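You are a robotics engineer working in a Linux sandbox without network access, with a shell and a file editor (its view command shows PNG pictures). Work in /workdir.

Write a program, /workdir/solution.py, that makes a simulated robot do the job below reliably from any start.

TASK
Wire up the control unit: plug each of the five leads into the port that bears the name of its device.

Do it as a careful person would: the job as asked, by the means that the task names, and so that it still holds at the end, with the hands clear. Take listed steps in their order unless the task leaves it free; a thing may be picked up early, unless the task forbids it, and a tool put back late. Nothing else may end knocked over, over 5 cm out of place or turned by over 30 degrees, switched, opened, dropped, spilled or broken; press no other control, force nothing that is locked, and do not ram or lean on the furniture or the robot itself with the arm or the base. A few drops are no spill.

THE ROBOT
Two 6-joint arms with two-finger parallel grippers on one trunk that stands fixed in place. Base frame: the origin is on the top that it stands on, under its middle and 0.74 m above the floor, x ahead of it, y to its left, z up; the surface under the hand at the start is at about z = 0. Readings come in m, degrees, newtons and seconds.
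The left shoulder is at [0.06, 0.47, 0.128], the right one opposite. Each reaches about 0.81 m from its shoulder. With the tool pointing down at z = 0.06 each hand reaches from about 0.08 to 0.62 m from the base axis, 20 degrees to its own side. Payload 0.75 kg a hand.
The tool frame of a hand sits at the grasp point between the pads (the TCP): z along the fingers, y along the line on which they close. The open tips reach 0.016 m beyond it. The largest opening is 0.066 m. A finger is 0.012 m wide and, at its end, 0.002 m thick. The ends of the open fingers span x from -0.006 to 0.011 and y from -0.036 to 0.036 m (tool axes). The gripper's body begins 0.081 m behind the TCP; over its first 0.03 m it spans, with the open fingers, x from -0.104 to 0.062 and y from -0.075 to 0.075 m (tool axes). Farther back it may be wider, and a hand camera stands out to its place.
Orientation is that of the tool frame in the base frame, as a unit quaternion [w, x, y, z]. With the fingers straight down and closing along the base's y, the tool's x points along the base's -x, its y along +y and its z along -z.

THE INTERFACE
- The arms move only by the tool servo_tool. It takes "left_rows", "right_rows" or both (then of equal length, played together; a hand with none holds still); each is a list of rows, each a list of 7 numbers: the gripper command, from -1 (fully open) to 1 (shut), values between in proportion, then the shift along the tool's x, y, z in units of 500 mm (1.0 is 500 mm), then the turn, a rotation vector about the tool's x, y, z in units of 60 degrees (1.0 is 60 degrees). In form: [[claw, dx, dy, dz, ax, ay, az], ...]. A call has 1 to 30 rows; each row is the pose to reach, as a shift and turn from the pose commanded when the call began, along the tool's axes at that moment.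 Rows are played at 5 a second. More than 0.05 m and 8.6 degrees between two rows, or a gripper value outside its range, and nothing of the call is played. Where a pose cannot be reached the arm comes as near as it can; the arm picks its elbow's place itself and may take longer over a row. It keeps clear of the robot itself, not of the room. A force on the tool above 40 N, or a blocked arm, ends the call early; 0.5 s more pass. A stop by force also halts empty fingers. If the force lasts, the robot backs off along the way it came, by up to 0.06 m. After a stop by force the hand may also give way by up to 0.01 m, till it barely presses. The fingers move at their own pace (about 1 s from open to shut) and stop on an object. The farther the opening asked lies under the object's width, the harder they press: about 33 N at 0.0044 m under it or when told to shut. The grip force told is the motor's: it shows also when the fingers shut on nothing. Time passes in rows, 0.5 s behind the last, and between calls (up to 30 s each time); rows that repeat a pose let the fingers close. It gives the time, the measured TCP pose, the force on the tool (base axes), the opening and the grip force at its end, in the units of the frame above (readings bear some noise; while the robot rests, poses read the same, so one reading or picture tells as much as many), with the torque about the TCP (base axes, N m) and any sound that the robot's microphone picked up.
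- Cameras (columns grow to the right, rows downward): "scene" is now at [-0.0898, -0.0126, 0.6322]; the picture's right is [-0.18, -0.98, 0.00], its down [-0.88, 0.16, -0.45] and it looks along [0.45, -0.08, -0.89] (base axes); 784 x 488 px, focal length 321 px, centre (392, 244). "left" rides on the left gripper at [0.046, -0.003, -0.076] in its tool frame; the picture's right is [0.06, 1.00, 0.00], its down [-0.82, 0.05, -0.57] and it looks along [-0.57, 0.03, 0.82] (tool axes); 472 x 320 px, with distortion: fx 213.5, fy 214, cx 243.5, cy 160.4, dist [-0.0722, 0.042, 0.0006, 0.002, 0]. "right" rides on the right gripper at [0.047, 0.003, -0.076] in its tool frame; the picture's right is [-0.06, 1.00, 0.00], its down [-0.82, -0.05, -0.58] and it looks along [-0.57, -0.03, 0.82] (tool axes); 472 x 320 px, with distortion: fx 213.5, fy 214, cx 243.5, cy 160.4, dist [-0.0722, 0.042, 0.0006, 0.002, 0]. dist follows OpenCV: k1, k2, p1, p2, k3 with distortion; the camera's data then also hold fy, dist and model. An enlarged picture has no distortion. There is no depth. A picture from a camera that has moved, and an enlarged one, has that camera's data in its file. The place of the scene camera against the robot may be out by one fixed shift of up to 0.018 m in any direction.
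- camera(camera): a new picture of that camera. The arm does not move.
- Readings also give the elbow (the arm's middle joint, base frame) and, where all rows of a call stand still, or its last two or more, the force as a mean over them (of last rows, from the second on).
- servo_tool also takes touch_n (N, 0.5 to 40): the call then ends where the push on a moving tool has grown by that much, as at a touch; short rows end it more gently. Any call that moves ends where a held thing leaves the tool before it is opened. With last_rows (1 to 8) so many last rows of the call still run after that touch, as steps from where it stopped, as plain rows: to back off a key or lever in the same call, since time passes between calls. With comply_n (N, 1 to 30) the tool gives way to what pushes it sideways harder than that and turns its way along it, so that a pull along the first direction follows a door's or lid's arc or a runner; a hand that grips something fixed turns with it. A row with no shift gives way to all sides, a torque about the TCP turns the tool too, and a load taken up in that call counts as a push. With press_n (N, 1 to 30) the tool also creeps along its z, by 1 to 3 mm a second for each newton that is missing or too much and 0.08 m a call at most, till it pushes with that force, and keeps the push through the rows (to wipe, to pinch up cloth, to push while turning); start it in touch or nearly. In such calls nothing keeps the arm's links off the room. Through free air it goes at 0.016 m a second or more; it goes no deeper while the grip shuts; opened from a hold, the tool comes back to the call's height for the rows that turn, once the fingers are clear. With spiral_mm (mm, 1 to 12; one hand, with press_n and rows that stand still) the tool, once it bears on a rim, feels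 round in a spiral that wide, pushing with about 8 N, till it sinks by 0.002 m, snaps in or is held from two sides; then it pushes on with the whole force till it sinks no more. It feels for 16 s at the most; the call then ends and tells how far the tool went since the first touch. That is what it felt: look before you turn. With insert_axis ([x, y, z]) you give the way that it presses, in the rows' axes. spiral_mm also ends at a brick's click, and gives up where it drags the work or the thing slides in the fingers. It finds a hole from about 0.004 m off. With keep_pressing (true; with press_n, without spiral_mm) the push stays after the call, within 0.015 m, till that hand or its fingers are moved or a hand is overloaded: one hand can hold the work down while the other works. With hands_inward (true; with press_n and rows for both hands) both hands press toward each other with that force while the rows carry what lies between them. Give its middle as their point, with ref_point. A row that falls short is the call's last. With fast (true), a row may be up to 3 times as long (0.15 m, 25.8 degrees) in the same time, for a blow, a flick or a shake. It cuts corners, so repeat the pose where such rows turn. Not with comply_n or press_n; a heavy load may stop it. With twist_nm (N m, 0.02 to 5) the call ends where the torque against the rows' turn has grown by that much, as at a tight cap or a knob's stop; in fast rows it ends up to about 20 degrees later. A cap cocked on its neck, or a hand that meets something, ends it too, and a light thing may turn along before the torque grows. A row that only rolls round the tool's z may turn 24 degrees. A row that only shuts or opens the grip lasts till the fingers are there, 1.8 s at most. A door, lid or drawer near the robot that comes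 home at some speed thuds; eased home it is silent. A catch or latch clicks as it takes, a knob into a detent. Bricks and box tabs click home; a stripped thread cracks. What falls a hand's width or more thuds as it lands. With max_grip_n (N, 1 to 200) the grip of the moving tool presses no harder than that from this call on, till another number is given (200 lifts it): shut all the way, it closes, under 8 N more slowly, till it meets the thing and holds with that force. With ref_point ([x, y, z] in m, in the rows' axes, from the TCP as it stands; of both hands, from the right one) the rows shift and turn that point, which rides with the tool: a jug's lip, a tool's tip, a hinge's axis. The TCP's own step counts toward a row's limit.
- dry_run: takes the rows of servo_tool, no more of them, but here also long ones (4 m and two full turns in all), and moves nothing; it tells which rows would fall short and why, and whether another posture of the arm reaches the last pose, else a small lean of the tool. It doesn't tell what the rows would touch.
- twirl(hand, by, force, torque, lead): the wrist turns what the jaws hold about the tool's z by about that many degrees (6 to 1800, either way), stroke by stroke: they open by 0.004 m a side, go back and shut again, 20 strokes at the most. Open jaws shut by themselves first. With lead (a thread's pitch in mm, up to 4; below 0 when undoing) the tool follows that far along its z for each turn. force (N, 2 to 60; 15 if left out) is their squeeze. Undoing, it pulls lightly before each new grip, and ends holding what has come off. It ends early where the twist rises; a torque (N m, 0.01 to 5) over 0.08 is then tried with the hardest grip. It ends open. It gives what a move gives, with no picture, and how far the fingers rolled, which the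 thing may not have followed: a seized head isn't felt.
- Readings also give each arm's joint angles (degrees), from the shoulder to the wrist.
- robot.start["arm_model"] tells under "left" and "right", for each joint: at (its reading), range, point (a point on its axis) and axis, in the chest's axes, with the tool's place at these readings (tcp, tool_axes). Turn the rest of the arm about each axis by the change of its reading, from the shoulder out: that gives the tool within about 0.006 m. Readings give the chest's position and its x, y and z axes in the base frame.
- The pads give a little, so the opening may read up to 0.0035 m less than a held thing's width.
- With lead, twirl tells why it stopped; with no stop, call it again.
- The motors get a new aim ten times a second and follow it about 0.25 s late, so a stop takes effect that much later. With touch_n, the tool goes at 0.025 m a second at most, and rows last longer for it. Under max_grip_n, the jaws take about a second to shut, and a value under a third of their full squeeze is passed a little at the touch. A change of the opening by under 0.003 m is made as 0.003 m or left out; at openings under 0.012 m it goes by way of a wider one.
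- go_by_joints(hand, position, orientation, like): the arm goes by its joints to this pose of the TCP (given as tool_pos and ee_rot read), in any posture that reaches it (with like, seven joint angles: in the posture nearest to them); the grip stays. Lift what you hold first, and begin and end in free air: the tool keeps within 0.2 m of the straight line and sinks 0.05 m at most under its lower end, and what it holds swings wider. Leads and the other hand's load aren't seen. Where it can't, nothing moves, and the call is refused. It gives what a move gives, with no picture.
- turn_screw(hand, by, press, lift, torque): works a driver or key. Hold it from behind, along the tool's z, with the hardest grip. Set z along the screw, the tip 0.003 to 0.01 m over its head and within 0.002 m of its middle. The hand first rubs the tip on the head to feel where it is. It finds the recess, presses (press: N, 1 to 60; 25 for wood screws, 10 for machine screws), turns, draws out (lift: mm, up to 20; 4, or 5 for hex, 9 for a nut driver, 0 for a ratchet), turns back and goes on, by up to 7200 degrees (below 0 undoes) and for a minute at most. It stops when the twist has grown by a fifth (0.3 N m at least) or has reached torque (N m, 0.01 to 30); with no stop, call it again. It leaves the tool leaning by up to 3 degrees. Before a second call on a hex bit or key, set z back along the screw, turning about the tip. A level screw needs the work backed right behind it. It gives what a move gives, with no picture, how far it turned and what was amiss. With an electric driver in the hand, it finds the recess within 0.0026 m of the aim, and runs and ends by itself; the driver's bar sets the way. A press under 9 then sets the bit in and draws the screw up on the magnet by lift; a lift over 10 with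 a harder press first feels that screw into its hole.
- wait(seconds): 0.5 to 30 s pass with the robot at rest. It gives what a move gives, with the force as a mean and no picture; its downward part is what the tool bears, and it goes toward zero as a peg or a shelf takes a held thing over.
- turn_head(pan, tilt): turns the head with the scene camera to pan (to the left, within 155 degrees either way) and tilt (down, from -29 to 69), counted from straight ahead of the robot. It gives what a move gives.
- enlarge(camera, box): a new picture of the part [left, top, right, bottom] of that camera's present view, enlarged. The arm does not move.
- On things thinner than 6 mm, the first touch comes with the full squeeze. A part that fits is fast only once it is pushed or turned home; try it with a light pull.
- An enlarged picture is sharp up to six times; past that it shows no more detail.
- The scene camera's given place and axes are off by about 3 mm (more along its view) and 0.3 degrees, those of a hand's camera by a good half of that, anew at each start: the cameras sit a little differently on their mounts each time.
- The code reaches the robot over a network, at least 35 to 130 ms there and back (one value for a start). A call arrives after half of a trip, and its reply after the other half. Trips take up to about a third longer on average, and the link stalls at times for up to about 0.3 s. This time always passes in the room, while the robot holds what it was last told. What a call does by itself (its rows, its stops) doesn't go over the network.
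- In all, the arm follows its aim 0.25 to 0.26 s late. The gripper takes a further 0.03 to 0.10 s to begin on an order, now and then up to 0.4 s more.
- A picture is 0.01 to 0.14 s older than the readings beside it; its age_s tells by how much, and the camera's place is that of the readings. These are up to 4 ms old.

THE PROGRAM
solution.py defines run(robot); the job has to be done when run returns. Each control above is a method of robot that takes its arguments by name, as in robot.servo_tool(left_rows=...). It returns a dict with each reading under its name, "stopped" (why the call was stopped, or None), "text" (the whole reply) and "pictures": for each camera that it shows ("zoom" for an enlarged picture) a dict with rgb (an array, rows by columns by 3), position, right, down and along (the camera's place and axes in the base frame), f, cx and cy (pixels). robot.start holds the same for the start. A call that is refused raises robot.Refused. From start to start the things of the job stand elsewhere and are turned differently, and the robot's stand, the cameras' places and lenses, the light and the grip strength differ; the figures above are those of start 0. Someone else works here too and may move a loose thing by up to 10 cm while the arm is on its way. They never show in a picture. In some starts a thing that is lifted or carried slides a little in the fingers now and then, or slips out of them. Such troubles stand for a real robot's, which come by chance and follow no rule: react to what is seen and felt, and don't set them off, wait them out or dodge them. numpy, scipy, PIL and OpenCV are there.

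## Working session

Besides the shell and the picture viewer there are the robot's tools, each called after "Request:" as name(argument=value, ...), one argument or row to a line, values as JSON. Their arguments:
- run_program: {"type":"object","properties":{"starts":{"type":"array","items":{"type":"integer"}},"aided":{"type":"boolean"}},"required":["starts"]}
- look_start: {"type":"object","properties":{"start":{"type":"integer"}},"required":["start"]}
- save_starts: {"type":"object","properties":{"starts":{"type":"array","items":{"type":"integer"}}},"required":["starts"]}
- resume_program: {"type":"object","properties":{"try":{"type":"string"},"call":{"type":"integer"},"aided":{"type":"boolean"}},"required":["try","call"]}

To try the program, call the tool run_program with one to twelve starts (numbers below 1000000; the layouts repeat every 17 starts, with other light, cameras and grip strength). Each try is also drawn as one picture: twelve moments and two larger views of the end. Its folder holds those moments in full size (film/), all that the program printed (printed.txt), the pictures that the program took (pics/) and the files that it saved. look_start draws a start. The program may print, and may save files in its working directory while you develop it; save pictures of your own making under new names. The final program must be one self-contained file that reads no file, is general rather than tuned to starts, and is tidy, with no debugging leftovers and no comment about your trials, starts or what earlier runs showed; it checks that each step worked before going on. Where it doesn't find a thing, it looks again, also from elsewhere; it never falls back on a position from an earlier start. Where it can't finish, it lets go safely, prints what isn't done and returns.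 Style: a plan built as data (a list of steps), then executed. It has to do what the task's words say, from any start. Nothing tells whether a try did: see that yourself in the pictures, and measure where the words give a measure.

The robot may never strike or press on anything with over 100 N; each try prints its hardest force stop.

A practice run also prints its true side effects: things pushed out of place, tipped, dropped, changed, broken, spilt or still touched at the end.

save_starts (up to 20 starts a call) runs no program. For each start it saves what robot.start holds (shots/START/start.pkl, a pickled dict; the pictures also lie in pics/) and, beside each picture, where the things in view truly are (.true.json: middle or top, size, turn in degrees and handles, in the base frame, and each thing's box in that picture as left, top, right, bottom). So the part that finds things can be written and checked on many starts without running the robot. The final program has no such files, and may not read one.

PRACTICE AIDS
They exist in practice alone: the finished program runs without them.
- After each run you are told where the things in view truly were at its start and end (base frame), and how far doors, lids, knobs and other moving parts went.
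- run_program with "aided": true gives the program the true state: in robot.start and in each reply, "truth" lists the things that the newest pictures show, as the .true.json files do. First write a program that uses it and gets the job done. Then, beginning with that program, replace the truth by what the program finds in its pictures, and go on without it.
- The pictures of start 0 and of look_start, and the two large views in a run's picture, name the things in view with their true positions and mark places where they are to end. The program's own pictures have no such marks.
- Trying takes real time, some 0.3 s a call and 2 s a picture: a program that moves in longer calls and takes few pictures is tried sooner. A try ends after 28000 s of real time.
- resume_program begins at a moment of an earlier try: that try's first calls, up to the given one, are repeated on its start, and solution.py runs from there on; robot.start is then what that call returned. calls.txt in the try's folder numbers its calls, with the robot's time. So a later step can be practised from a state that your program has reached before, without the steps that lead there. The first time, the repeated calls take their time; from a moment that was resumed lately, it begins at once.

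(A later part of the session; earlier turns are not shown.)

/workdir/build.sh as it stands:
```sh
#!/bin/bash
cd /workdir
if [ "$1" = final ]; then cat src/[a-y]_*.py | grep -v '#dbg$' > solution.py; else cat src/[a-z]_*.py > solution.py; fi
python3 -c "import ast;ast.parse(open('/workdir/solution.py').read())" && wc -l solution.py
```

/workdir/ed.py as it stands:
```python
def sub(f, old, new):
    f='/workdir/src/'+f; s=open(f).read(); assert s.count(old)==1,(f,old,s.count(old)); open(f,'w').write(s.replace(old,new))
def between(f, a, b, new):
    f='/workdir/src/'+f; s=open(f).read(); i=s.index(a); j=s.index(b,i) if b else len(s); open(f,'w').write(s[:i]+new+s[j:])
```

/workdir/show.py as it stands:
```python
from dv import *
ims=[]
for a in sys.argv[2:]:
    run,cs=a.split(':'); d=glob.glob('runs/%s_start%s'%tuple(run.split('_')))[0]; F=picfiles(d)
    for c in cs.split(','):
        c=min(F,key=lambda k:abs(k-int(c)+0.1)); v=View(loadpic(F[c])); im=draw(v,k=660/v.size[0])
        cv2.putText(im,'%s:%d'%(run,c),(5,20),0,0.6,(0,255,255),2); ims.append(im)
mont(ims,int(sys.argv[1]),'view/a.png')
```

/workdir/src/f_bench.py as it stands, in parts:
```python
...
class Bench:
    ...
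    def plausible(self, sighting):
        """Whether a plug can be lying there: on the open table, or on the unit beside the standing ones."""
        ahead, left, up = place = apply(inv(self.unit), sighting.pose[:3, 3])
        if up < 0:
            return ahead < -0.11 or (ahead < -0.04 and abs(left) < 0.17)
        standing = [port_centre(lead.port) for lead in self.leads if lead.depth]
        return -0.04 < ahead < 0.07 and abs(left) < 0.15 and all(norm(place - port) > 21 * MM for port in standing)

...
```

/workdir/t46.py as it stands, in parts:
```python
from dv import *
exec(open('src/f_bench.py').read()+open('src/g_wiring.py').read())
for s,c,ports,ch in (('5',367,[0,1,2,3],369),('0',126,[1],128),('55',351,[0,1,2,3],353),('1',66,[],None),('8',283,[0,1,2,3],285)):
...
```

```bash
cd /workdir; grep -E "FAULT |TROUBLE|^plug|^near|snapshot|lay_out|afresh" runs/021_start5/log.txt | cut -c1-210 | head -70; sed -n '/FAULT drop in carry/,/-- 3 find/p' runs/021_start5/log.txt | grep -E "down|TROUBLE|pick"; grep -h afresh runs/021_*/log.txt
```

```text
plug [343.1 -147.1 9.4] 3.20 [0.10 0.13 0.17] 0.79 moved 0.27
-- 1 lay_out 19 22.70
near (([7.6 1.0 -1.0] [0.18 0.26 0.34] 0.74) ([6.2 52.3 0.6] [0.15 0.05 -0.74] 0.66))
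FAULT drop in carry 1 0.13
snapshot 41
TROUBLE practice drop
plug [355.8 -62.1 9.5] 19.46 [0.04 0.08 0.11] 0.87 moved 85.96
-- 1 lay_out 48 61.90
near (([-23.1 22.5 3.4] [-0.29 -0.16 0.05] 0.85) ([-19.2 -29.7 -0.1] [0.03 -0.08 -0.93] 0.84) ([-0.8 3.1 -0.0] [0.23 0.33 0.44] 0.77))
TROUBLE something keeps the hand off its plug
plug [355.9 -62.1 9.4] 19.48 [0.03 0.06 0.09] 0.86 moved 0.14
-- 1 lay_out 65 89.40
near (([-19.5 -30.4 0.2] [0.06 -0.06 -0.95] 0.85) ([-0.9 2.1 0.0] [0.25 0.34 0.46] 0.80) ([-24.5 19.5 1.0] [-0.27 -0.14 0.07] 0.74))
TROUBLE something keeps the hand off its plug
plug [314.3 127.0 9.5] -0.68 [-0.89 -0.41 0.27] 0.86 moved 0.13
-- 3 lay_out 84 118.50
near (([7.9 -5.2 -3.6] [-0.99 -0.51 0.16] 0.89) ([75.7 -44.0 -1.7] [-0.08 -0.63 -1.08] 0.77))
FAULT drop 2
snapshot 104
TROUBLE the fingers do not hold its plug, or not that alone
plug [334.9 110.2 9.5] -2.88 [-0.86 -0.39 0.30] 0.84 moved 26.57
-- 3 lay_out 111 153.00
near (([1.5 -1.6 1.0] [-0.92 -0.42 0.27] 0.85) ([49.2 -24.2 1.0] [0.06 -0.54 -1.04] 0.81))
snapshot 132
plug [338.6 -95.6 9.3] 5.02 [0.05 -0.06 -0.78] 0.81 moved 0.80
-- 0 lay_out 164 213.70
near (([-1.2 2.5 -1.2] [0.10 -0.01 -0.88] 0.83) ([17.1 35.1 0.2] [0.23 0.32 0.44] 0.78) ([-6.0 52.1 1.1] [-0.41 -0.30 -0.12] 0.63))
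snapshot 186
plug [382.8 87.3 9.3] 7.43 [0.26 -0.27 -0.71] 0.82 moved 0.27
-- 2 lay_out 222 279.60
near (([-5.3 4.3 -5.6] [0.22 -0.35 -0.81] 0.91))
snapshot 247
plug [331.6 -45.9 9.5] -0.11 [-0.27 -0.15 -0.02] 0.85 moved 2.38
-- 4 lay_out 277 342.60
near (([0.8 -21.9 -3.5] [0.14 0.18 0.20] 0.91) ([-5.7 4.9 -4.3] [-0.25 -0.14 0.04] 0.84) ([-39.8 -42.2 -1.4] [-0.02 -0.02 -0.02] 0.51))
snapshot 298
FAULT drop 5
snapshot 306
TROUBLE the fingers do not hold its plug, or not that alone
plug [180.0 -68.6 9.2] -163.72 [-0.43 -0.41 -0.35] 0.65 moved 153.32
-- 4 lay_out 329 442.60
afresh right ((0 5.00)) [-313.6 -42.9 -40.8] [72.2 23.1 101.1 0.0 55.8 55.8] [59.7 47.2 57.5 -0.0 75.3 -123.7]
near (([40.8 115.4 3.7] [-0.59 -0.62 -0.67] 0.56) ([50.6 -95.5 -4.9] [-0.23 -0.19 -0.15] 0.54))
near (([38.9 112.4 7.1] [-0.61 -0.64 -0.65] 0.56))
near (([53.7 -99.2 -9.7] [-0.19 -0.15 -0.14] 0.51))
TROUBLE its plug is not where it was seen
plug [328.3 -199.4 9.4] 88.75 [-0.10 -0.10 -0.11] 0.56 moved 153.57
-- 4 lay_out 354 514.60
afresh right ((1 5.00)) [-173.1 -182.1 -40.6] [44.2 17.9 109.7 -0.0 52.4 -44.5] [59.7 47.2 57.5 0.0 75.3 56.3]
near ()
near ()
near ()
TROUBLE its plug is not where it was seen
plug [340.7 -76.0 9.5] 16.61 [0.09 0.12 0.16] 0.88 moved 20.54
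-- 1 lay_out 363 534.60
near (([-0.6 3.1 1.5] [0.15 0.22 0.30] 0.68))
snapshot 386
TROUBLE its plug does not go home
snapshot 457
plug [171.0 -71.6 9.4] 21.04 [-0.45 -0.41 -0.30] 0.58 moved 162.69
-- 4 lay_out 505 721.00
near ()
near ()
near ()
TROUBLE its plug is not where it was seen
plug [207.2 -65.5 9.2] -165.65 [0.01 -0.04 -0.17] 0.61 moved 125.95
-- 4 lay_out 531 796.00
afresh right ((0 5.00)) [-286.3 -41.4 -40.8] [69.1 25.0 98.2 0.0 56.8 54.7] [56.8 38.1 74.8 -0.0 67.1 -126.6]
near (([42.0 -74.2 -0.3] [-1.10 -1.06 -1.02] 0.51))
near (([42.1 88.9 8.9] [-1.32 -1.26 -1.16] 0.52))
TROUBLE practice drop
-- 1 pick 48 61.90
 down [-0.5 1.0 24.0] z 10.67 [-2.3 -3.5 0.7]
 down [0.3 3.3 14.6] z 10.53 [0.1 0.6 6.4]
TROUBLE something keeps the hand off its plug
-- 1 pick 65 89.40
 down [0.8 1.5 24.9] z 10.71 [0.2 1.1 1.6]
 down [0.3 2.7 14.1] z 10.71 [0.3 0.4 3.5]
 down [1.2 4.4 14.0] z 10.02 [-0.7 0.5 12.3]
TROUBLE something keeps the hand off its plug
afresh left ((24 0.11)) [-57.6 84.0 -40.5] [58.3 30.0 90.5 -22.1 56.2 -4.0] [58.3 13.5 118.4 12.2 30.7 -119.1]
afresh left ((0 5.00)) [-0.2 149.2 9.2] [40.2 30.9 72.6 -0.0 76.5 -55.5] [63.7 49.1 49.4 -0.0 81.5 -107.8]
afresh right ((0 5.00)) [-101.4 -166.2 -40.7] [36.0 27.1 94.3 -0.0 58.6 -15.4] [45.6 34.8 80.6 -0.0 64.5 -142.4]
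afresh right ((0 5.00)) [-313.6 -42.9 -40.8] [72.2 23.1 101.1 0.0 55.8 55.8] [59.7 47.2 57.5 -0.0 75.3 -123.7]
afresh right ((1 5.00)) [-173.1 -182.1 -40.6] [44.2 17.9 109.7 -0.0 52.4 -44.5] [59.7 47.2 57.5 0.0 75.3 56.3]
afresh right ((0 5.00)) [-286.3 -41.4 -40.8] [69.1 25.0 98.2 0.0 56.8 54.7] [56.8 38.1 74.8 -0.0 67.1 -126.6]
afresh right ((0 5.00)) [-342.5 -57.3 -40.7] [75.6 19.6 107.3 0.0 53.1 47.8] [56.8 38.1 74.8 -0.0 67.1 -126.6]
afresh right ((1 5.00)) [-147.4 -188.1 -40.9] [41.4 20.3 106.2 0.0 53.5 4.6] [56.8 38.1 74.7 0.0 67.1 53.4]
afresh left ((3 5.00)) [-81.2 132.5 -40.5] [46.3 24.9 99.3 8.2 38.8 157.4] [48.6 36.6 78.5 14.9 76.3 48.9]
afresh left ((1 5.00)) [6.5 116.6 9.4] [42.4 48.8 43.1 -0.0 88.2 -35.7] [62.8 44.0 61.7 0.0 74.3 68.1]
afresh right ((0 5.00)) [-174.8 34.9 -40.5] [63.2 42.7 65.8 -0.0 71.5 -53.9] [59.8 34.5 80.9 -0.0 64.6 -125.6]
```

```bash
cd /workdir && cat > /tmp/e.py <<'E'
from ed import *
sub('f_bench.py', '''            return ahead < -0.11 or (ahead < -0.04 and abs(left) < 0.17)
''', '''            before_device = any(abs(left - label.place[1]) < 0.03 for label in self.labels)
            return ahead < (-0.1 if before_device else -0.035)
''')
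E
PYTHONPATH=. python3 /tmp/e.py && ./build.sh && cat faults.py >> solution.py; rm -rf runs/020_*/pics
```

```text
1544 solution.py
```

Request:
run_program(
  starts=[5,11,12,13,14,15,16,3],
)

```text
start 5: the program ran to its end; ended at 578 s after 502 calls; force stops 0; side effects: none; picture: runs/022_start5/film.png
truly, at the start (base frame, m): grey lead middle [0.249, -0.264, 0.003]; grey plug middle [0.345, -0.041, 0.009], turned 90.0 degrees; yellow lead middle [0.281, -0.247, 0.004]; yellow plug middle [0.352, -0.094, 0.009], turned 96.0 degrees; white lead middle [0.324, -0.223, 0.004]; white plug middle [0.356, -0.145, 0.01], turned 93.0 degrees; blue lead middle [0.288, 0.204, 0.004]; blue plug middle [0.328, 0.129, 0.01], turned 89.0 degrees; orange lead middle [0.258, 0.23, 0.003]; orange plug middle [0.396, 0.089, 0.009], turned 97.0 degrees; spare stop button middle [0.538, -0.334, 0.05], slid to 0.0 (shut 0.0, open 0.008); spare pedal middle [0.502, 0.365, 0.036], turned to -0.0 degrees (shut 0.0, open 11.0)
truly, at the end (base frame, m): grey lead middle [0.344, -0.202, 0.004]; grey plug middle [0.429, 0.154, 0.009], turned -166.0 degrees; yellow lead middle [0.443, -0.157, 0.049]; yellow plug middle [0.51, -0.118, 0.066], turned -73.0 degrees; white lead middle [0.457, -0.108, 0.04]; white plug middle [0.507, -0.062, 0.066], turned -81.0 degrees; blue lead middle [0.445, 0.089, 0.038]; blue plug middle [0.5, 0.05, 0.066], turned -96.0 degrees; orange lead middle [0.398, 0.111, 0.029]; orange plug middle [0.504, -0.006, 0.066], turned -105.0 degrees; spare pedal middle [0.502, 0.365, 0.036], turned to -0.0 degrees (shut 0.0, open 11.0); spare stop button middle [0.538, -0.334, 0.05], slid to 0.0 (shut 0.0, open 0.008)
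truly, parts that move: spare stop button slides from 0 (shut) to 8 (open) mm: 0 at the start, 0 to 0 on the way, 0 at the end; spare pedal turns from 0 (shut) to 11 (open) degrees: -0 at the start, -0 to -0 on the way, -0 at the end
practice drop in carry 1
Trouble with the lead for port 2 from the right: practice drop.
practice drop 3 2
Trouble with the lead for port 4 from the right: the fingers do not hold its plug, or not that alone.
practice drop 4 5
Trouble with the lead for port 5 from the right: the fingers do not hold its plug, or not that alone.
Trouble with the lead for port 5 from the right: the fingers do not get down beside its plug.
Trouble with the lead for port 5 from the right: the fingers do not get down beside its plug.
Trouble with the lead for port 5 from the right: the fingers do not get down beside its plug.
Trouble with the lead for port 5 from the right: the fingers do not get down beside its plug.
Trouble with the lead for port 5 from the right: the fingers do not get down beside its plug.
Trouble with the lead for port 5 from the right: something keeps the hand off its plug.
Not done: the lead for port 5 from the right is not plugged in.

start 11: the program ran to its end; ended at 981 s after 639 calls; force stops 0; side effects: none; picture: runs/022_start11/film.png
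truly, at the start (base frame, m): grey lead middle [0.239, -0.271, 0.003]; grey plug middle [0.29, 0.005, 0.009], turned 109.0 degrees; yellow lead middle [0.273, -0.235, 0.004]; yellow plug middle [0.312, -0.046, 0.01], turned 94.0 degrees; white lead middle [0.324, -0.193, 0.004]; white plug middle [0.378, -0.1, 0.01], turned 101.0 degrees; blue lead middle [0.238, 0.179, 0.004]; blue plug middle [0.327, 0.12, 0.01], turned 98.0 degrees; orange lead middle [0.166, 0.207, 0.003]; orange plug middle [0.299, 0.054, 0.009], turned 103.0 degrees; spare stop button middle [0.536, -0.304, 0.05], slid to 0.0 (shut 0.0, open 0.008); spare pedal middle [0.402, 0.383, 0.036], turned to -0.0 degrees (shut 0.0, open 11.0)
truly, at the end (base frame, m): grey lead middle [0.331, -0.188, 0.012]; grey plug middle [0.434, 0.154, 0.059], turned 168.0 degrees; yellow lead middle [0.386, -0.164, 0.047]; yellow plug middle [0.477, -0.093, 0.066], turned -61.0 degrees; white lead middle [0.42, -0.096, 0.037]; white plug middle [0.466, -0.039, 0.066], turned -58.0 degrees; blue lead middle [0.37, 0.111, 0.036]; blue plug middle [0.445, 0.071, 0.066], turned -84.0 degrees; orange lead middle [0.347, 0.147, 0.038]; orange plug middle [0.456, 0.016, 0.066], turned -78.0 degrees; spare pedal middle [0.402, 0.383, 0.036], turned to -0.0 degrees (shut 0.0, open 11.0); spare stop button middle [0.536, -0.304, 0.05], slid to 0.0 (shut 0.0, open 0.008)
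truly, parts that move: spare stop button slides from 0 (shut) to 8 (open) mm: 0 at the start, 0 to 0 on the way, 0 at the end; spare pedal turns from 0 (shut) to 11 (open) degrees: -0 at the start, -0 to -0 on the way, -0 at the end
practice drop 1 3
Trouble with the lead for port 2 from the right: the fingers do not hold its plug, or not that alone.
practice drop 0 9
Trouble with the lead for port 1 from the right: the fingers do not hold its plug, or not that alone.
practice drop 2 7
Trouble with the lead for port 3 from the right: the fingers do not hold its plug, or not that alone.
practice drop 4 7
Trouble with the lead for port 5 from the right: the fingers do not hold its plug, or not that alone.
Trouble with the lead for port 5 from the right: its plug is not where it was seen.
Trouble with the lead for port 5 from the right: its plug is not where it was seen.
Trouble with the lead for port 5 from the right: neither hand can get at its plug.
Trouble with the lead for port 5 from the right: its plug is not where it was seen.
Trouble with the lead for port 5 from the right: its plug is not where it was seen.
Trouble with the lead for port 5 from the right: its plug lies nowhere in sight.
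Not done: the lead for port 5 from the right is not plugged in.

start 12: the program ran to its end; ended at 414 s after 369 calls; force stops 0; side effects: none; picture: runs/022_start12/film.png
truly, at the start (base frame, m): grey lead middle [0.257, -0.242, 0.003]; grey plug middle [0.361, -0.006, 0.009], turned 95.0 degrees; yellow lead middle [0.306, -0.218, 0.004]; yellow plug middle [0.405, -0.045, 0.01], turned 96.0 degrees; white lead middle [0.342, -0.189, 0.004]; white plug middle [0.401, -0.107, 0.01], turned 99.0 degrees; blue lead middle [0.316, 0.214, 0.004]; blue plug middle [0.401, 0.174, 0.01], turned 100.0 degrees; orange lead middle [0.25, 0.246, 0.003]; orange plug middle [0.376, 0.081, 0.009], turned 89.0 degrees; spare stop button middle [0.542, -0.312, 0.05], slid to 0.0 (shut 0.0, open 0.008); spare pedal middle [0.502, 0.387, 0.036], turned to -0.0 degrees (shut 0.0, open 11.0)
truly, at the end (base frame, m): grey lead middle [0.389, -0.169, 0.028]; grey plug middle [0.499, 0.128, 0.066], turned -66.0 degrees; yellow lead middle [0.422, -0.145, 0.036]; yellow plug middle [0.512, -0.095, 0.066], turned -68.0 degrees; white lead middle [0.459, -0.087, 0.039]; white plug middle [0.509, -0.039, 0.066], turned -68.0 degrees; blue lead middle [0.44, 0.114, 0.035]; blue plug middle [0.502, 0.072, 0.066], turned -99.0 degrees; orange lead middle [0.399, 0.132, 0.029]; orange plug middle [0.505, 0.017, 0.066], turned -108.0 degrees; spare pedal middle [0.502, 0.387, 0.036], turned to -0.0 degrees (shut 0.0, open 11.0); spare stop button middle [0.542, -0.312, 0.05], slid to 0.0 (shut 0.0, open 0.008)
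truly, parts that move: spare stop button slides from 0 (shut) to 8 (open) mm: 0 at the start, 0 to 0 on the way, 0 at the end; spare pedal turns from 0 (shut) to 11 (open) degrees: -0 at the start, -0 to -0 on the way, -0 at the end
practice drop 1 5
Trouble with the lead for port 2 from the right: the fingers do not hold its plug, or not that alone.

start 13: the program ran to its end; ended at 346 s after 309 calls; force stops 0; side effects: none; picture: runs/022_start13/film.png
truly, at the start (base frame, m): grey lead middle [0.266, -0.212, 0.003]; grey plug middle [0.357, 0.046, 0.009], turned 103.0 degrees; yellow lead middle [0.313, -0.185, 0.004]; yellow plug middle [0.399, -0.014, 0.01], turned 89.0 degrees; white lead middle [0.356, -0.168, 0.004]; white plug middle [0.424, -0.106, 0.01], turned 97.0 degrees; blue lead middle [0.311, 0.235, 0.004]; blue plug middle [0.396, 0.169, 0.01], turned 92.0 degrees; orange lead middle [0.25, 0.276, 0.003]; orange plug middle [0.388, 0.12, 0.009], turned 92.0 degrees; spare stop button middle [0.555, -0.275, 0.05], slid to 0.0 (shut 0.0, open 0.008); spare pedal middle [0.493, 0.422, 0.036], turned to -0.0 degrees (shut 0.0, open 11.0)
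truly, at the end (base frame, m): grey lead middle [0.397, -0.14, 0.028]; grey plug middle [0.498, 0.164, 0.066], turned -76.0 degrees; yellow lead middle [0.434, -0.112, 0.039]; yellow plug middle [0.518, -0.059, 0.066], turned -64.0 degrees; white lead middle [0.465, -0.052, 0.04]; white plug middle [0.513, -0.004, 0.066], turned -63.0 degrees; blue lead middle [0.439, 0.148, 0.036]; blue plug middle [0.503, 0.108, 0.066], turned -92.0 degrees; orange lead middle [0.398, 0.165, 0.029]; orange plug middle [0.508, 0.052, 0.066], turned -100.0 degrees; spare pedal middle [0.493, 0.422, 0.036], turned to -0.0 degrees (shut 0.0, open 11.0); spare stop button middle [0.555, -0.275, 0.05], slid to 0.0 (shut 0.0, open 0.008)
truly, parts that move: spare stop button slides from 0 (shut) to 8 (open) mm: 0 at the start, 0 to 0 on the way, 0 at the end; spare pedal turns from 0 (shut) to 11 (open) degrees: -0 at the start, -0 to -0 on the way, -0 at the end

start 14: the program ran to its end; ended at 547 s after 479 calls; force stops 1, the hardest at 52 N; side effects: none; picture: runs/022_start14/film.png
truly, at the start (base frame, m): grey lead middle [0.212, -0.174, 0.003]; grey plug middle [0.336, 0.046, 0.009], turned 88.0 degrees; yellow lead middle [0.26, -0.157, 0.004]; yellow plug middle [0.371, -0.009, 0.01], turned 86.0 degrees; white lead middle [0.294, -0.135, 0.004]; white plug middle [0.345, -0.058, 0.01], turned 92.0 degrees; blue lead middle [0.29, 0.274, 0.004]; blue plug middle [0.318, 0.173, 0.01], turned 81.0 degrees; orange lead middle [0.268, 0.306, 0.004]; orange plug middle [0.393, 0.109, 0.009], turned 93.0 degrees; spare stop button middle [0.491, -0.271, 0.05], slid to 0.0 (shut 0.0, open 0.008); spare pedal middle [0.52, 0.429, 0.036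], turned to -0.0 degrees (shut 0.0, open 11.0)
truly, at the end (base frame, m): grey lead middle [0.351, -0.116, 0.027]; grey plug middle [0.49, 0.171, 0.066], turned -110.0 degrees; yellow lead middle [0.386, -0.095, 0.045]; yellow plug middle [0.483, -0.052, 0.066], turned -67.0 degrees; white lead middle [0.429, -0.04, 0.039]; white plug middle [0.484, 0.003, 0.066], turned -66.0 degrees; blue lead middle [0.429, 0.162, 0.043]; blue plug middle [0.488, 0.115, 0.066], turned -113.0 degrees; orange lead middle [0.373, 0.206, 0.023]; orange plug middle [0.486, 0.059, 0.066], turned -115.0 degrees; spare pedal middle [0.52, 0.429, 0.036], turned to -0.0 degrees (shut 0.0, open 11.0); spare stop button middle [0.491, -0.271, 0.05], slid to 0.0 (shut 0.0, open 0.008)
truly, parts that move: spare stop button slides from 0 (shut) to 8 (open) mm: 0 at the start, 0 to 0 on the way, 0 at the end; spare pedal turns from 0 (shut) to 11 (open) degrees: -0 at the start, -0 to -0 on the way, -0 at the end
practice drop 3 3
Trouble with the lead for port 4 from the right: the fingers do not hold its plug, or not that alone.
Trouble with the lead for port 4 from the right: the left arm was stopped: stopped in row 3 (left hand): the force on the tool passed its limit at 52 N (the readings are from after the stop); the commanded pose is now the measured one.
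Trouble with the lead for port 4 from the right: the fingers do not get down beside its plug.
practice drop in carry 2
Trouble with the lead for port 3 from the right: practice drop.
practice drop in carry 4
Trouble with the lead for port 5 from the right: practice drop.

start 15: the program ran to its end; ended at 467 s after 382 calls; force stops 0; side effects: none; picture: runs/022_start15/film.png
truly, at the start (base frame, m): grey lead middle [0.254, -0.277, 0.003]; grey plug middle [0.35, -0.012, 0.009], turned 102.0 degrees; yellow lead middle [0.298, -0.255, 0.004]; yellow plug middle [0.39, -0.086, 0.01], turned 93.0 degrees; white lead middle [0.342, -0.235, 0.004]; white plug middle [0.41, -0.169, 0.01], turned 101.0 degrees; blue lead middle [0.276, 0.19, 0.004]; blue plug middle [0.34, 0.13, 0.01], turned 94.0 degrees; orange lead middle [0.207, 0.21, 0.003]; orange plug middle [0.309, 0.065, 0.009], turned 100.0 degrees; spare stop button middle [0.54, -0.339, 0.05], slid to 0.0 (shut 0.0, open 0.008); spare pedal middle [0.472, 0.358, 0.036], turned to -0.0 degrees (shut 0.0, open 11.0)
truly, at the end (base frame, m): grey lead middle [0.376, -0.203, 0.027]; grey plug middle [0.478, 0.099, 0.066], turned -77.0 degrees; yellow lead middle [0.408, -0.181, 0.041]; yellow plug middle [0.501, -0.124, 0.066], turned -82.0 degrees; white lead middle [0.445, -0.118, 0.038]; white plug middle [0.496, -0.068, 0.066], turned -65.0 degrees; blue lead middle [0.426, 0.08, 0.038]; blue plug middle [0.484, 0.044, 0.066], turned -100.0 degrees; orange lead middle [0.346, 0.178, 0.026]; orange plug middle [0.49, -0.012, 0.066], turned -91.0 degrees; spare pedal middle [0.472, 0.358, 0.036], turned to -0.0 degrees (shut 0.0, open 11.0); spare stop button middle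 [0.54, -0.339, 0.05], slid to 0.0 (shut 0.0, open 0.008)
truly, parts that move: spare stop button slides from 0 (shut) to 8 (open) mm: 0 at the start, 0 to 0 on the way, 0 at the end; spare pedal turns from 0 (shut) to 11 (open) degrees: -0 at the start, -0 to -0 on the way, -0 at the end
practice drop 4 9
Trouble with the lead for port 5 from the right: the fingers do not hold its plug, or not that alone.

start 16: the program ran to its end; ended at 837 s after 649 calls; force stops 0; side effects: none; picture: runs/022_start16/film.png
truly, at the start (base frame, m): grey lead middle [0.242, -0.302, 0.003]; grey plug middle [0.363, -0.064, 0.009], turned 87.0 degrees; yellow lead middle [0.292, -0.29, 0.004]; yellow plug middle [0.409, -0.156, 0.01], turned 82.0 degrees; white lead middle [0.324, -0.268, 0.004]; white plug middle [0.381, -0.198, 0.01], turned 95.0 degrees; blue lead middle [0.31, 0.138, 0.004]; blue plug middle [0.345, 0.048, 0.01], turned 93.0 degrees; orange lead middle [0.284, 0.177, 0.004]; orange plug middle [0.408, -0.024, 0.009], turned 89.0 degrees; spare stop button middle [0.52, -0.396, 0.05], slid to 0.0 (shut 0.0, open 0.008); spare pedal middle [0.534, 0.304, 0.036], turned to -0.0 degrees (shut 0.0, open 11.0)
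truly, at the end (base frame, m): grey lead middle [0.324, -0.27, 0.003]; grey plug middle [0.352, -0.085, 0.009], turned 148.0 degrees; yellow lead middle [0.414, -0.22, 0.044]; yellow plug middle [0.507, -0.178, 0.066], turned -92.0 degrees; white lead middle [0.457, -0.164, 0.042]; white plug middle [0.508, -0.122, 0.067], turned -83.0 degrees; blue lead middle [0.463, 0.035, 0.058]; blue plug middle [0.51, -0.01, 0.066], turned -118.0 degrees; orange lead middle [0.401, 0.147, 0.031]; orange plug middle [0.509, -0.066, 0.066], turned -93.0 degrees; spare stop button middle [0.52, -0.396, 0.05], slid to 0.0 (shut 0.0, open 0.008); spare pedal middle [0.534, 0.304, 0.036], turned to -0.0 degrees (shut 0.0, open 11.0)
truly, parts that move: spare stop button slides from 0 (shut) to 8 (open) mm: 0 at the start, 0 to 0 on the way, 0 at the end; spare pedal turns from 0 (shut) to 11 (open) degrees: -0 at the start, -0 to -0 on the way, -0 at the end
practice drop 3 9
Trouble with the lead for port 4 from the right: the fingers do not hold its plug, or not that alone.
Trouble with the lead for port 4 from the right: neither arm can take its plug to the port.
Trouble with the lead for port 4 from the right: its plug is not where it was seen.
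practice drop 4 7
Trouble with the lead for port 5 from the right: the fingers do not hold its plug, or not that alone.
Trouble with the lead for port 5 from the right: neither arm can take its plug to the port.
Trouble with the lead for port 5 from the right: neither arm can take its plug to the port.
Trouble with the lead for port 4 from the right: something keeps the hand off its plug.
Trouble with the lead for port 5 from the right: neither arm can take its plug to the port.
Trouble with the lead for port 5 from the right: neither arm can take its plug to the port.
Trouble with the lead for port 5 from the right: neither arm can take its plug to the port.
Trouble with the lead for port 5 from the right: neither arm can take its plug to the port.
Not done: the lead for port 5 from the right is not plugged in.

start 3: the program ran to its end; ended at 509 s after 415 calls; force stops 0; side effects: none; picture: runs/022_start3/film.png
truly, at the start (base frame, m): grey lead middle [0.221, -0.165, 0.003]; grey plug middle [0.371, 0.089, 0.009], turned 92.0 degrees; yellow lead middle [0.246, -0.153, 0.004]; yellow plug middle [0.341, -0.019, 0.009], turned 81.0 degrees; white lead middle [0.301, -0.127, 0.004]; white plug middle [0.37, -0.063, 0.01], turned 89.0 degrees; blue lead middle [0.304, 0.265, 0.004]; blue plug middle [0.359, 0.168, 0.01], turned 86.0 degrees; orange lead middle [0.263, 0.316, 0.004]; orange plug middle [0.379, 0.127, 0.009], turned 89.0 degrees; spare stop button middle [0.487, -0.267, 0.05], slid to 0.0 (shut 0.0, open 0.008); spare pedal middle [0.521, 0.432, 0.036], turned to -0.0 degrees (shut 0.0, open 11.0)
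truly, at the end (base frame, m): grey lead middle [0.346, -0.112, 0.03]; grey plug middle [0.489, 0.175, 0.066], turned -73.0 degrees; yellow lead middle [0.396, -0.082, 0.054]; yellow plug middle [0.48, -0.049, 0.066], turned -70.0 degrees; white lead middle [0.482, -0.068, 0.073]; white plug middle [0.483, 0.007, 0.066], turned -89.0 degrees; blue lead middle [0.432, 0.168, 0.037]; blue plug middle [0.488, 0.119, 0.066], turned -118.0 degrees; orange lead middle [0.379, 0.201, 0.027]; orange plug middle [0.485, 0.063, 0.066], turned -121.0 degrees; spare pedal middle [0.521, 0.432, 0.036], turned to -0.0 degrees (shut 0.0, open 11.0); spare stop button middle [0.487, -0.267, 0.05], slid to 0.0 (shut 0.0, open 0.008)
truly, parts that move: spare stop button slides from 0 (shut) to 8 (open) mm: 0 at the start, 0 to 0 on the way, 0 at the end; spare pedal turns from 0 (shut) to 11 (open) degrees: -0 at the start, -0 to -0 on the way, -0 at the end
practice drop in carry 1
Trouble with the lead for port 2 from the right: practice drop.
Trouble with the lead for port 2 from the right: something keeps the hand off its plug.
practice drop 2 9
Trouble with the lead for port 3 from the right: its plug cannot be made out in the fingers.
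```

```bash
cd /workdir && echo 5; sed -n '/FAULT drop 5/,$p' runs/022_start5/log.txt | grep -E "TROUBLE|^plug|afresh|down|lay_out" | cut -c1-170 | head -15; echo 11;  tac runs/022_start11/log.txt | sed '/FAULT drop 7/q' | tac | grep -E "TROUBLE|^plug|afresh|find " | cut -c1-130 | head -8; echo 14; sed -n '/FAULT drop 3/,/-- 3 carry/p' runs/022_start14/log.txt | grep -E "TROUBLE|^plug|afresh|down|lay_out|near|follow" | cut -c1-170|head -30; echo 16; sed -n '/FAULT drop 9/,$p' runs/022_start16/log.txt | grep -E "TROUBLE|^plug|afresh|lay_out|^arm" | cut -c1-170|head -24; grep ^arm runs/019_start67/log.txt
```

```text
5
TROUBLE the fingers do not hold its plug, or not that alone
plug [415.5 151.3 9.3] 103.62 [-0.22 -0.12 0.08] 0.71 moved 201.02
-- 4 lay_out 355 412.50
afresh left ((24 5.00)) [-65.8 163.0 -40.7] [48.5 29.8 90.6 -21.3 52.5 -15.9] [58.2 44.1 64.4 10.9 55.2 -123.5]
 down [-0.8 7.9 26.2] z 4.57 [0.9 -0.6 1.9]
 down [-1.5 3.8 11.2] z 5.17 [-0.2 -0.3 2.5]
 down [-2.2 2.7 10.0] z 5.26 [-7.3 3.9 14.2]
 down [-2.1 2.7 10.3] z 5.01 [1.6 -0.1 2.9]
 down [-1.6 2.8 9.7] z 5.47 [3.8 -4.4 7.1]
 down [0.7 4.2 10.4] z 4.96 [-2.6 1.5 3.0]
 down [-0.3 3.5 10.5] z 4.90 [-7.8 5.7 8.3]
 down [-0.4 3.5 10.9] z 4.38 [-15.3 11.0 27.8]
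TROUBLE the fingers do not get down beside its plug
plug [415.6 151.4 9.3] 104.11 [-0.21 -0.07 0.09] 0.75 moved 0.05
-- 4 lay_out 384 445.20
11
TROUBLE the fingers do not hold its plug, or not that alone
-- 4 find 492 579.80
plug [433.8 146.3 59.3] 78.02 [-0.52 -0.52 -0.45] 0.81 moved 212.42
afresh left ((0 5.00)) [5.8 139.0 9.3] [39.4 32.4 71.2 -0.0 76.5 -62.6] [62.4 41.0 65.8 -0.0 73.3 -106.1]
TROUBLE its plug is not where it was seen
-- 4 find 517 650.10
plug [433.8 146.3 59.3] 78.05 [-0.52 -0.53 -0.46] 0.75 moved 212.43
afresh left ((0 5.00)) [5.8 139.0 9.3] [39.4 32.4 71.2 -0.0 76.5 -62.6] [62.4 41.0 65.8 -0.0 73.3 -106.1]
14
TROUBLE the fingers do not hold its plug, or not that alone
plug [435.2 131.3 9.4] 58.13 [-1.25 -0.73 -0.03] 0.78 moved 125.98
-- 3 lay_out 106 128.70
near (([-40.7 -25.6 -1.0] [0.39 -0.22 -0.89] 0.84) ([1.29 0.77 0.96] [-1.18 -0.71 -0.05] 0.79))
  follow 1.00
  follow 0.98
 down [-0.6 0.7 43.8] z 8.12 [-9.6 4.5 20.1]
TROUBLE the left arm was stopped: stopped in row 3 (left hand): the force on the tool passed its limit at 52 N (the readings are from after the stop); the commanded pose 
plug [435.4 131.8 9.5] 59.34 [-1.22 -0.74 -0.06] 0.76 moved 0.49
-- 3 lay_out 120 149.30
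near (([-41.0 -26.1 -1.0] [0.40 -0.21 -0.95] 0.84) ([1.19 0.45 0.69] [-1.23 -0.75 -0.08] 0.72))
  follow 0.98
  follow 0.81
 down [1.1 -0.1 20.1] z 8.39 [4.6 -6.8 -1.4]
  follow 0.84
 down [0.8 -0.2 9.9] z 8.35 [0.6 -1.6 1.4]
  follow 0.89
 down [0.75 0.98 1.22] z 8.38 [0.30 0.10 0.70]
  follow 0.90
 down [-9.0 2.4 1.6] z 8.07 [3.0 -8.8 -0.8]
  follow 0.93
 down [-8.5 2.3 0.5] z 9.34 [-1.1 -6.6 -2.8]
  follow 0.83
 down [-8.3 2.9 3.1] z 7.92 [-5.2 -4.2 -5.4]
  follow 0.83
 down [-8.4 2.4 2.8] z 8.27 [-7.3 -5.9 -5.1]
  follow 0.91
 down [-8.5 2.0 1.9] z 8.68 [-11.0 -8.4 2.7]
  follow 0.80
 down [-8.6 1.7 2.7] z 7.81 [-17.4 -4.7 7.2]
16
TROUBLE the fingers do not hold its plug, or not that alone
plug [453.5 12.8 9.4] -100.87 [-1.31 -0.86 -0.20] 0.78 moved 111.53
-- 3 lay_out 116 133.30
afresh right ((21 0.38)) [-56.6 86.9 -40.6] [52.6 45.2 64.0 -11.0 46.6 156.2] [51.0 51.2 52.3 26.8 74.9 42.0]
plug [377.1 35.8 9.4] -89.14 [-0.99 -0.57 0.15] 0.66 moved 32.24
TROUBLE neither arm can take its plug to the port
plug [377.1 35.5 9.3] -89.05 [-1.04 -0.58 0.12] 0.66 moved 32.27
-- 3 lay_out 158 176.50
afresh left ((1 5.00)) [-133.2 108.6 -40.7] [53.9 43.8 62.9 -0.0 73.3 -35.2] [56.5 39.2 71.5 0.0 69.4 55.6]
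TROUBLE its plug is not where it was seen
plug [409.4 -165.0 9.4] -7.58 [0.17 0.14 -0.62] 0.81 moved 0.48
-- 0 lay_out 167 216.00
arm right 0.11 -5.00 [8.4 -6.8 2.5]
plug [407.9 -32.6 9.3] -0.82 [0.22 -0.24 -0.71] 0.82 moved 0.10
-- 2 lay_out 221 276.30
arm right 0.00 0.00 [11.8 -6.3 3.3]
plug [362.6 -73.3 9.5] -2.96 [-0.24 -0.16 0.02] 0.82 moved 0.12
-- 4 lay_out 277 338.10
arm right 1.02 10.00 [8.7 -6.5 3.4]
TROUBLE the fingers do not hold its plug, or not that alone
plug [511.2 27.3 59.5] -94.90 [-0.64 -0.67 -0.61] 0.83 moved 186.27
-- 4 lay_out 334 438.80
afresh left ((4 3.65)) [1.0 102.2 9.5] [35.5 50.3 47.8 32.7 66.1 111.2] [70.9 55.5 47.5 -35.6 68.0 -98.9]
plug [375.4 -88.7 9.5] 86.74 [-0.24 -0.13 0.06] 0.84 moved 20.00
arm right 1.57 0.00 [0.00 0.00 0.00]
arm right 0.07 0.00 [6.8 -18.4 2.3]
arm right 0.11 -5.00 [5.3 -19.3 1.0]
arm right 0.00 0.00 [9.9 -19.0 1.2]
arm right 1.13 10.00 [6.5 -19.1 1.9]
```

```bash
cd /workdir && sed -n '/FAULT drop 7/,$p' runs/022_start16/log.txt | grep -E "TROUBLE|^plug|afresh|shut" | cut -c1-170|head -16; sed -n '/-- 4 find 492/,/-- 4 find 517/p' runs/022_start11/log.txt | grep -E "near|lay_out" | cut -c1-200; python3 show.py 3 022_5:357,364,376 022_16:136,146,158 022_14:106,108,112
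```

```text
TROUBLE the fingers do not hold its plug, or not that alone
plug [511.2 27.3 59.5] -94.90 [-0.64 -0.67 -0.61] 0.83 moved 186.27
afresh left ((4 3.65)) [1.0 102.2 9.5] [35.5 50.3 47.8 32.7 66.1 111.2] [70.9 55.5 47.5 -35.6 68.0 -98.9]
 shut 16.40 33.20 [-7.4 5.6 1.2]
plug [375.4 -88.7 9.5] 86.74 [-0.24 -0.13 0.06] 0.84 moved 20.00
TROUBLE neither arm can take its plug to the port
plug [375.4 -88.7 9.5] 86.83 [-0.24 -0.13 0.05] 0.78 moved 20.00
afresh right ((1 5.00)) [-133.2 -15.7 -40.5] [49.1 35.0 78.9 -0.0 66.1 -37.8] [51.3 35.7 77.8 0.0 66.6 52.1]
 shut 16.40 33.20 [0.8 0.3 1.6]
plug [362.6 -78.2 9.5] 79.64 [-0.44 -0.37 -0.21] 0.85 moved 4.81
TROUBLE neither arm can take its plug to the port
plug [374.7 35.2 9.3] 172.75 [-1.02 -0.55 0.19] 0.88 moved 29.95
afresh left ((0 5.00)) [-135.6 108.2 -40.7] [53.4 42.2 66.0 0.0 71.8 46.1] [55.8 37.9 73.9 -0.0 68.1 -125.0]
TROUBLE something keeps the hand off its plug
plug [374.4 35.2 9.4] 172.77 [-0.90 -0.40 0.27] 0.87 moved 0.35
afresh left ((0 5.00)) [-135.9 108.2 -40.6] [53.4 42.1 66.1 0.0 71.8 46.1] [55.8 37.9 73.9 -0.0 68.1 -125.0]
-- 4 lay_out 509 629.50
near (([3.4 -94.7 -2.1] [-0.56 -1.12 -1.46] 0.61) ([-6.7 15.3 -2.8] [-0.27 -0.21 -0.08] 0.56) ([-17.3 -103.4 -5.9] [-0.08 -0.02 0.06] 0.52) ([-91.8 -47.2 4.7] [-1.42 -1.33 -1.19] 0.50) ([-28.5 -69.5 -
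near (([30.0 -100.8 6.6] [0.02 0.02 0.03] 0.59) ([3.4 -90.0 2.5] [-0.57 -1.10 -1.45] 0.59) ([0.3 -114.3 13.9] [-0.22 -0.20 -0.15] 0.57) ([-88.3 -44.2 9.9] [-1.41 -1.32 -1.20] 0.53) ([-27.8 -65.1 0.9] 
near (([4.3 -106.2 -2.0] [-1.13 -0.95 -0.67] 0.61) ([-10.1 14.7 -11.7] [-0.29 -0.19 -0.06] 0.55) ([-24.3 -65.2 -4.4] [-0.26 -0.27 -0.20] 0.55) ([44.4 -98.8 -11.2] [-0.00 0.00 -0.00] 0.53) ([-18.3 -101
```

View /workdir/view/a.png

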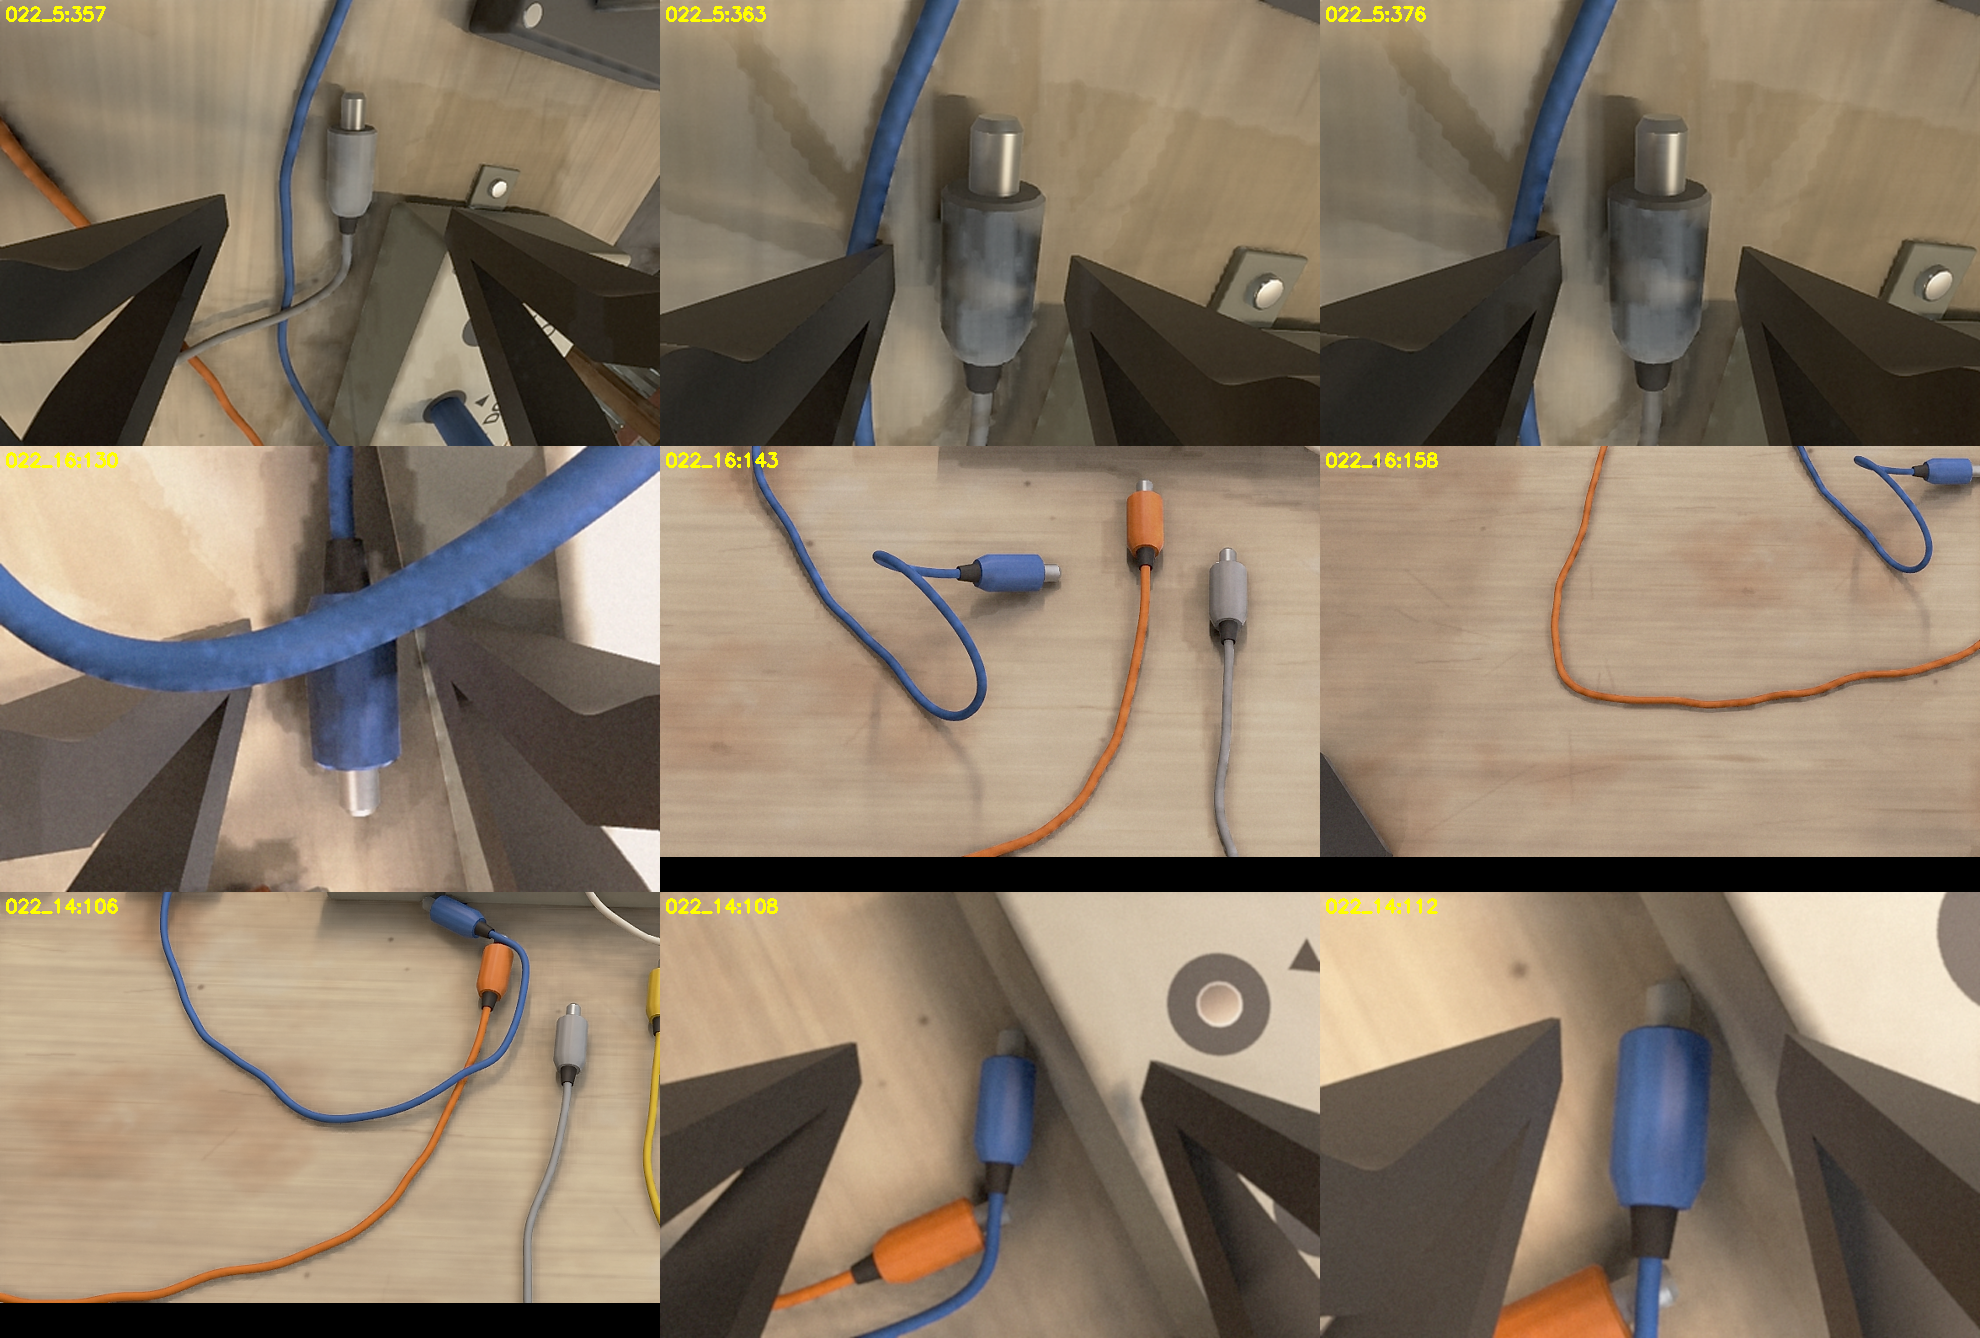

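```bash
cd /workdir && grep -E "^-- 4 (find|let_go)|snapshot" runs/022_start16/log.txt | tail -16 | tr '\n' ';'; sed -n '/FAULT drop 7/,$p' runs/022_start16/log.txt | grep -E "^plug" | cut -c1-40 | tr '\n' ';'; python3 show.py 2 022_16:334,360,394,649 022_11:511,494
```

```text
snapshot 311;-- 4 let_go 311 378.00;-- 4 find 317 387.40;-- 4 let_go 364 492.50;-- 4 find 370 498.50;-- 4 let_go 399 538.10;snapshot 476;-- 4 find 507 670.30;-- 4 let_go 536 710.00;-- 4 find 542 716.00;-- 4 let_go 572 749.90;-- 4 find 578 756.00;-- 4 let_go 607 790.20;-- 4 find 613 796.10;-- 4 let_go 642 830.10;snapshot 649;plug [511.2 27.3 59.5] -94.90 [-0.64 -0.;plug [375.4 -88.7 9.5] 86.74 [-0.24 -0.1;plug [375.4 -88.7 9.5] 86.83 [-0.24 -0.1;plug [362.6 -78.2 9.5] 79.64 [-0.44 -0.3;plug [374.7 35.2 9.3] 172.75 [-1.02 -0.5;plug [374.4 35.2 9.4] 172.77 [-0.90 -0.4;plug [355.0 43.2 9.4] -4.52 [-0.91 -0.49;plug [362.6 -78.2 9.5] 79.65 [-0.41 -0.3;plug [362.5 -81.3 9.4] 59.01 [-0.47 -0.4;plug [362.4 -81.3 9.5] 59.00 [-0.48 -0.4;plug [359.9 -89.0 9.5] 54.83 [-0.46 -0.3;plug [359.9 -89.0 9.5] 54.79 [-0.44 -0.3;plug [355.8 -91.1 9.5] 56.39 [-0.47 -0.4;plug [355.8 -91.1 9.5] 56.37 [-0.47 -0.4;plug [352.0 -94.3 9.5] 57.92 [-0.48 -0.4;
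```

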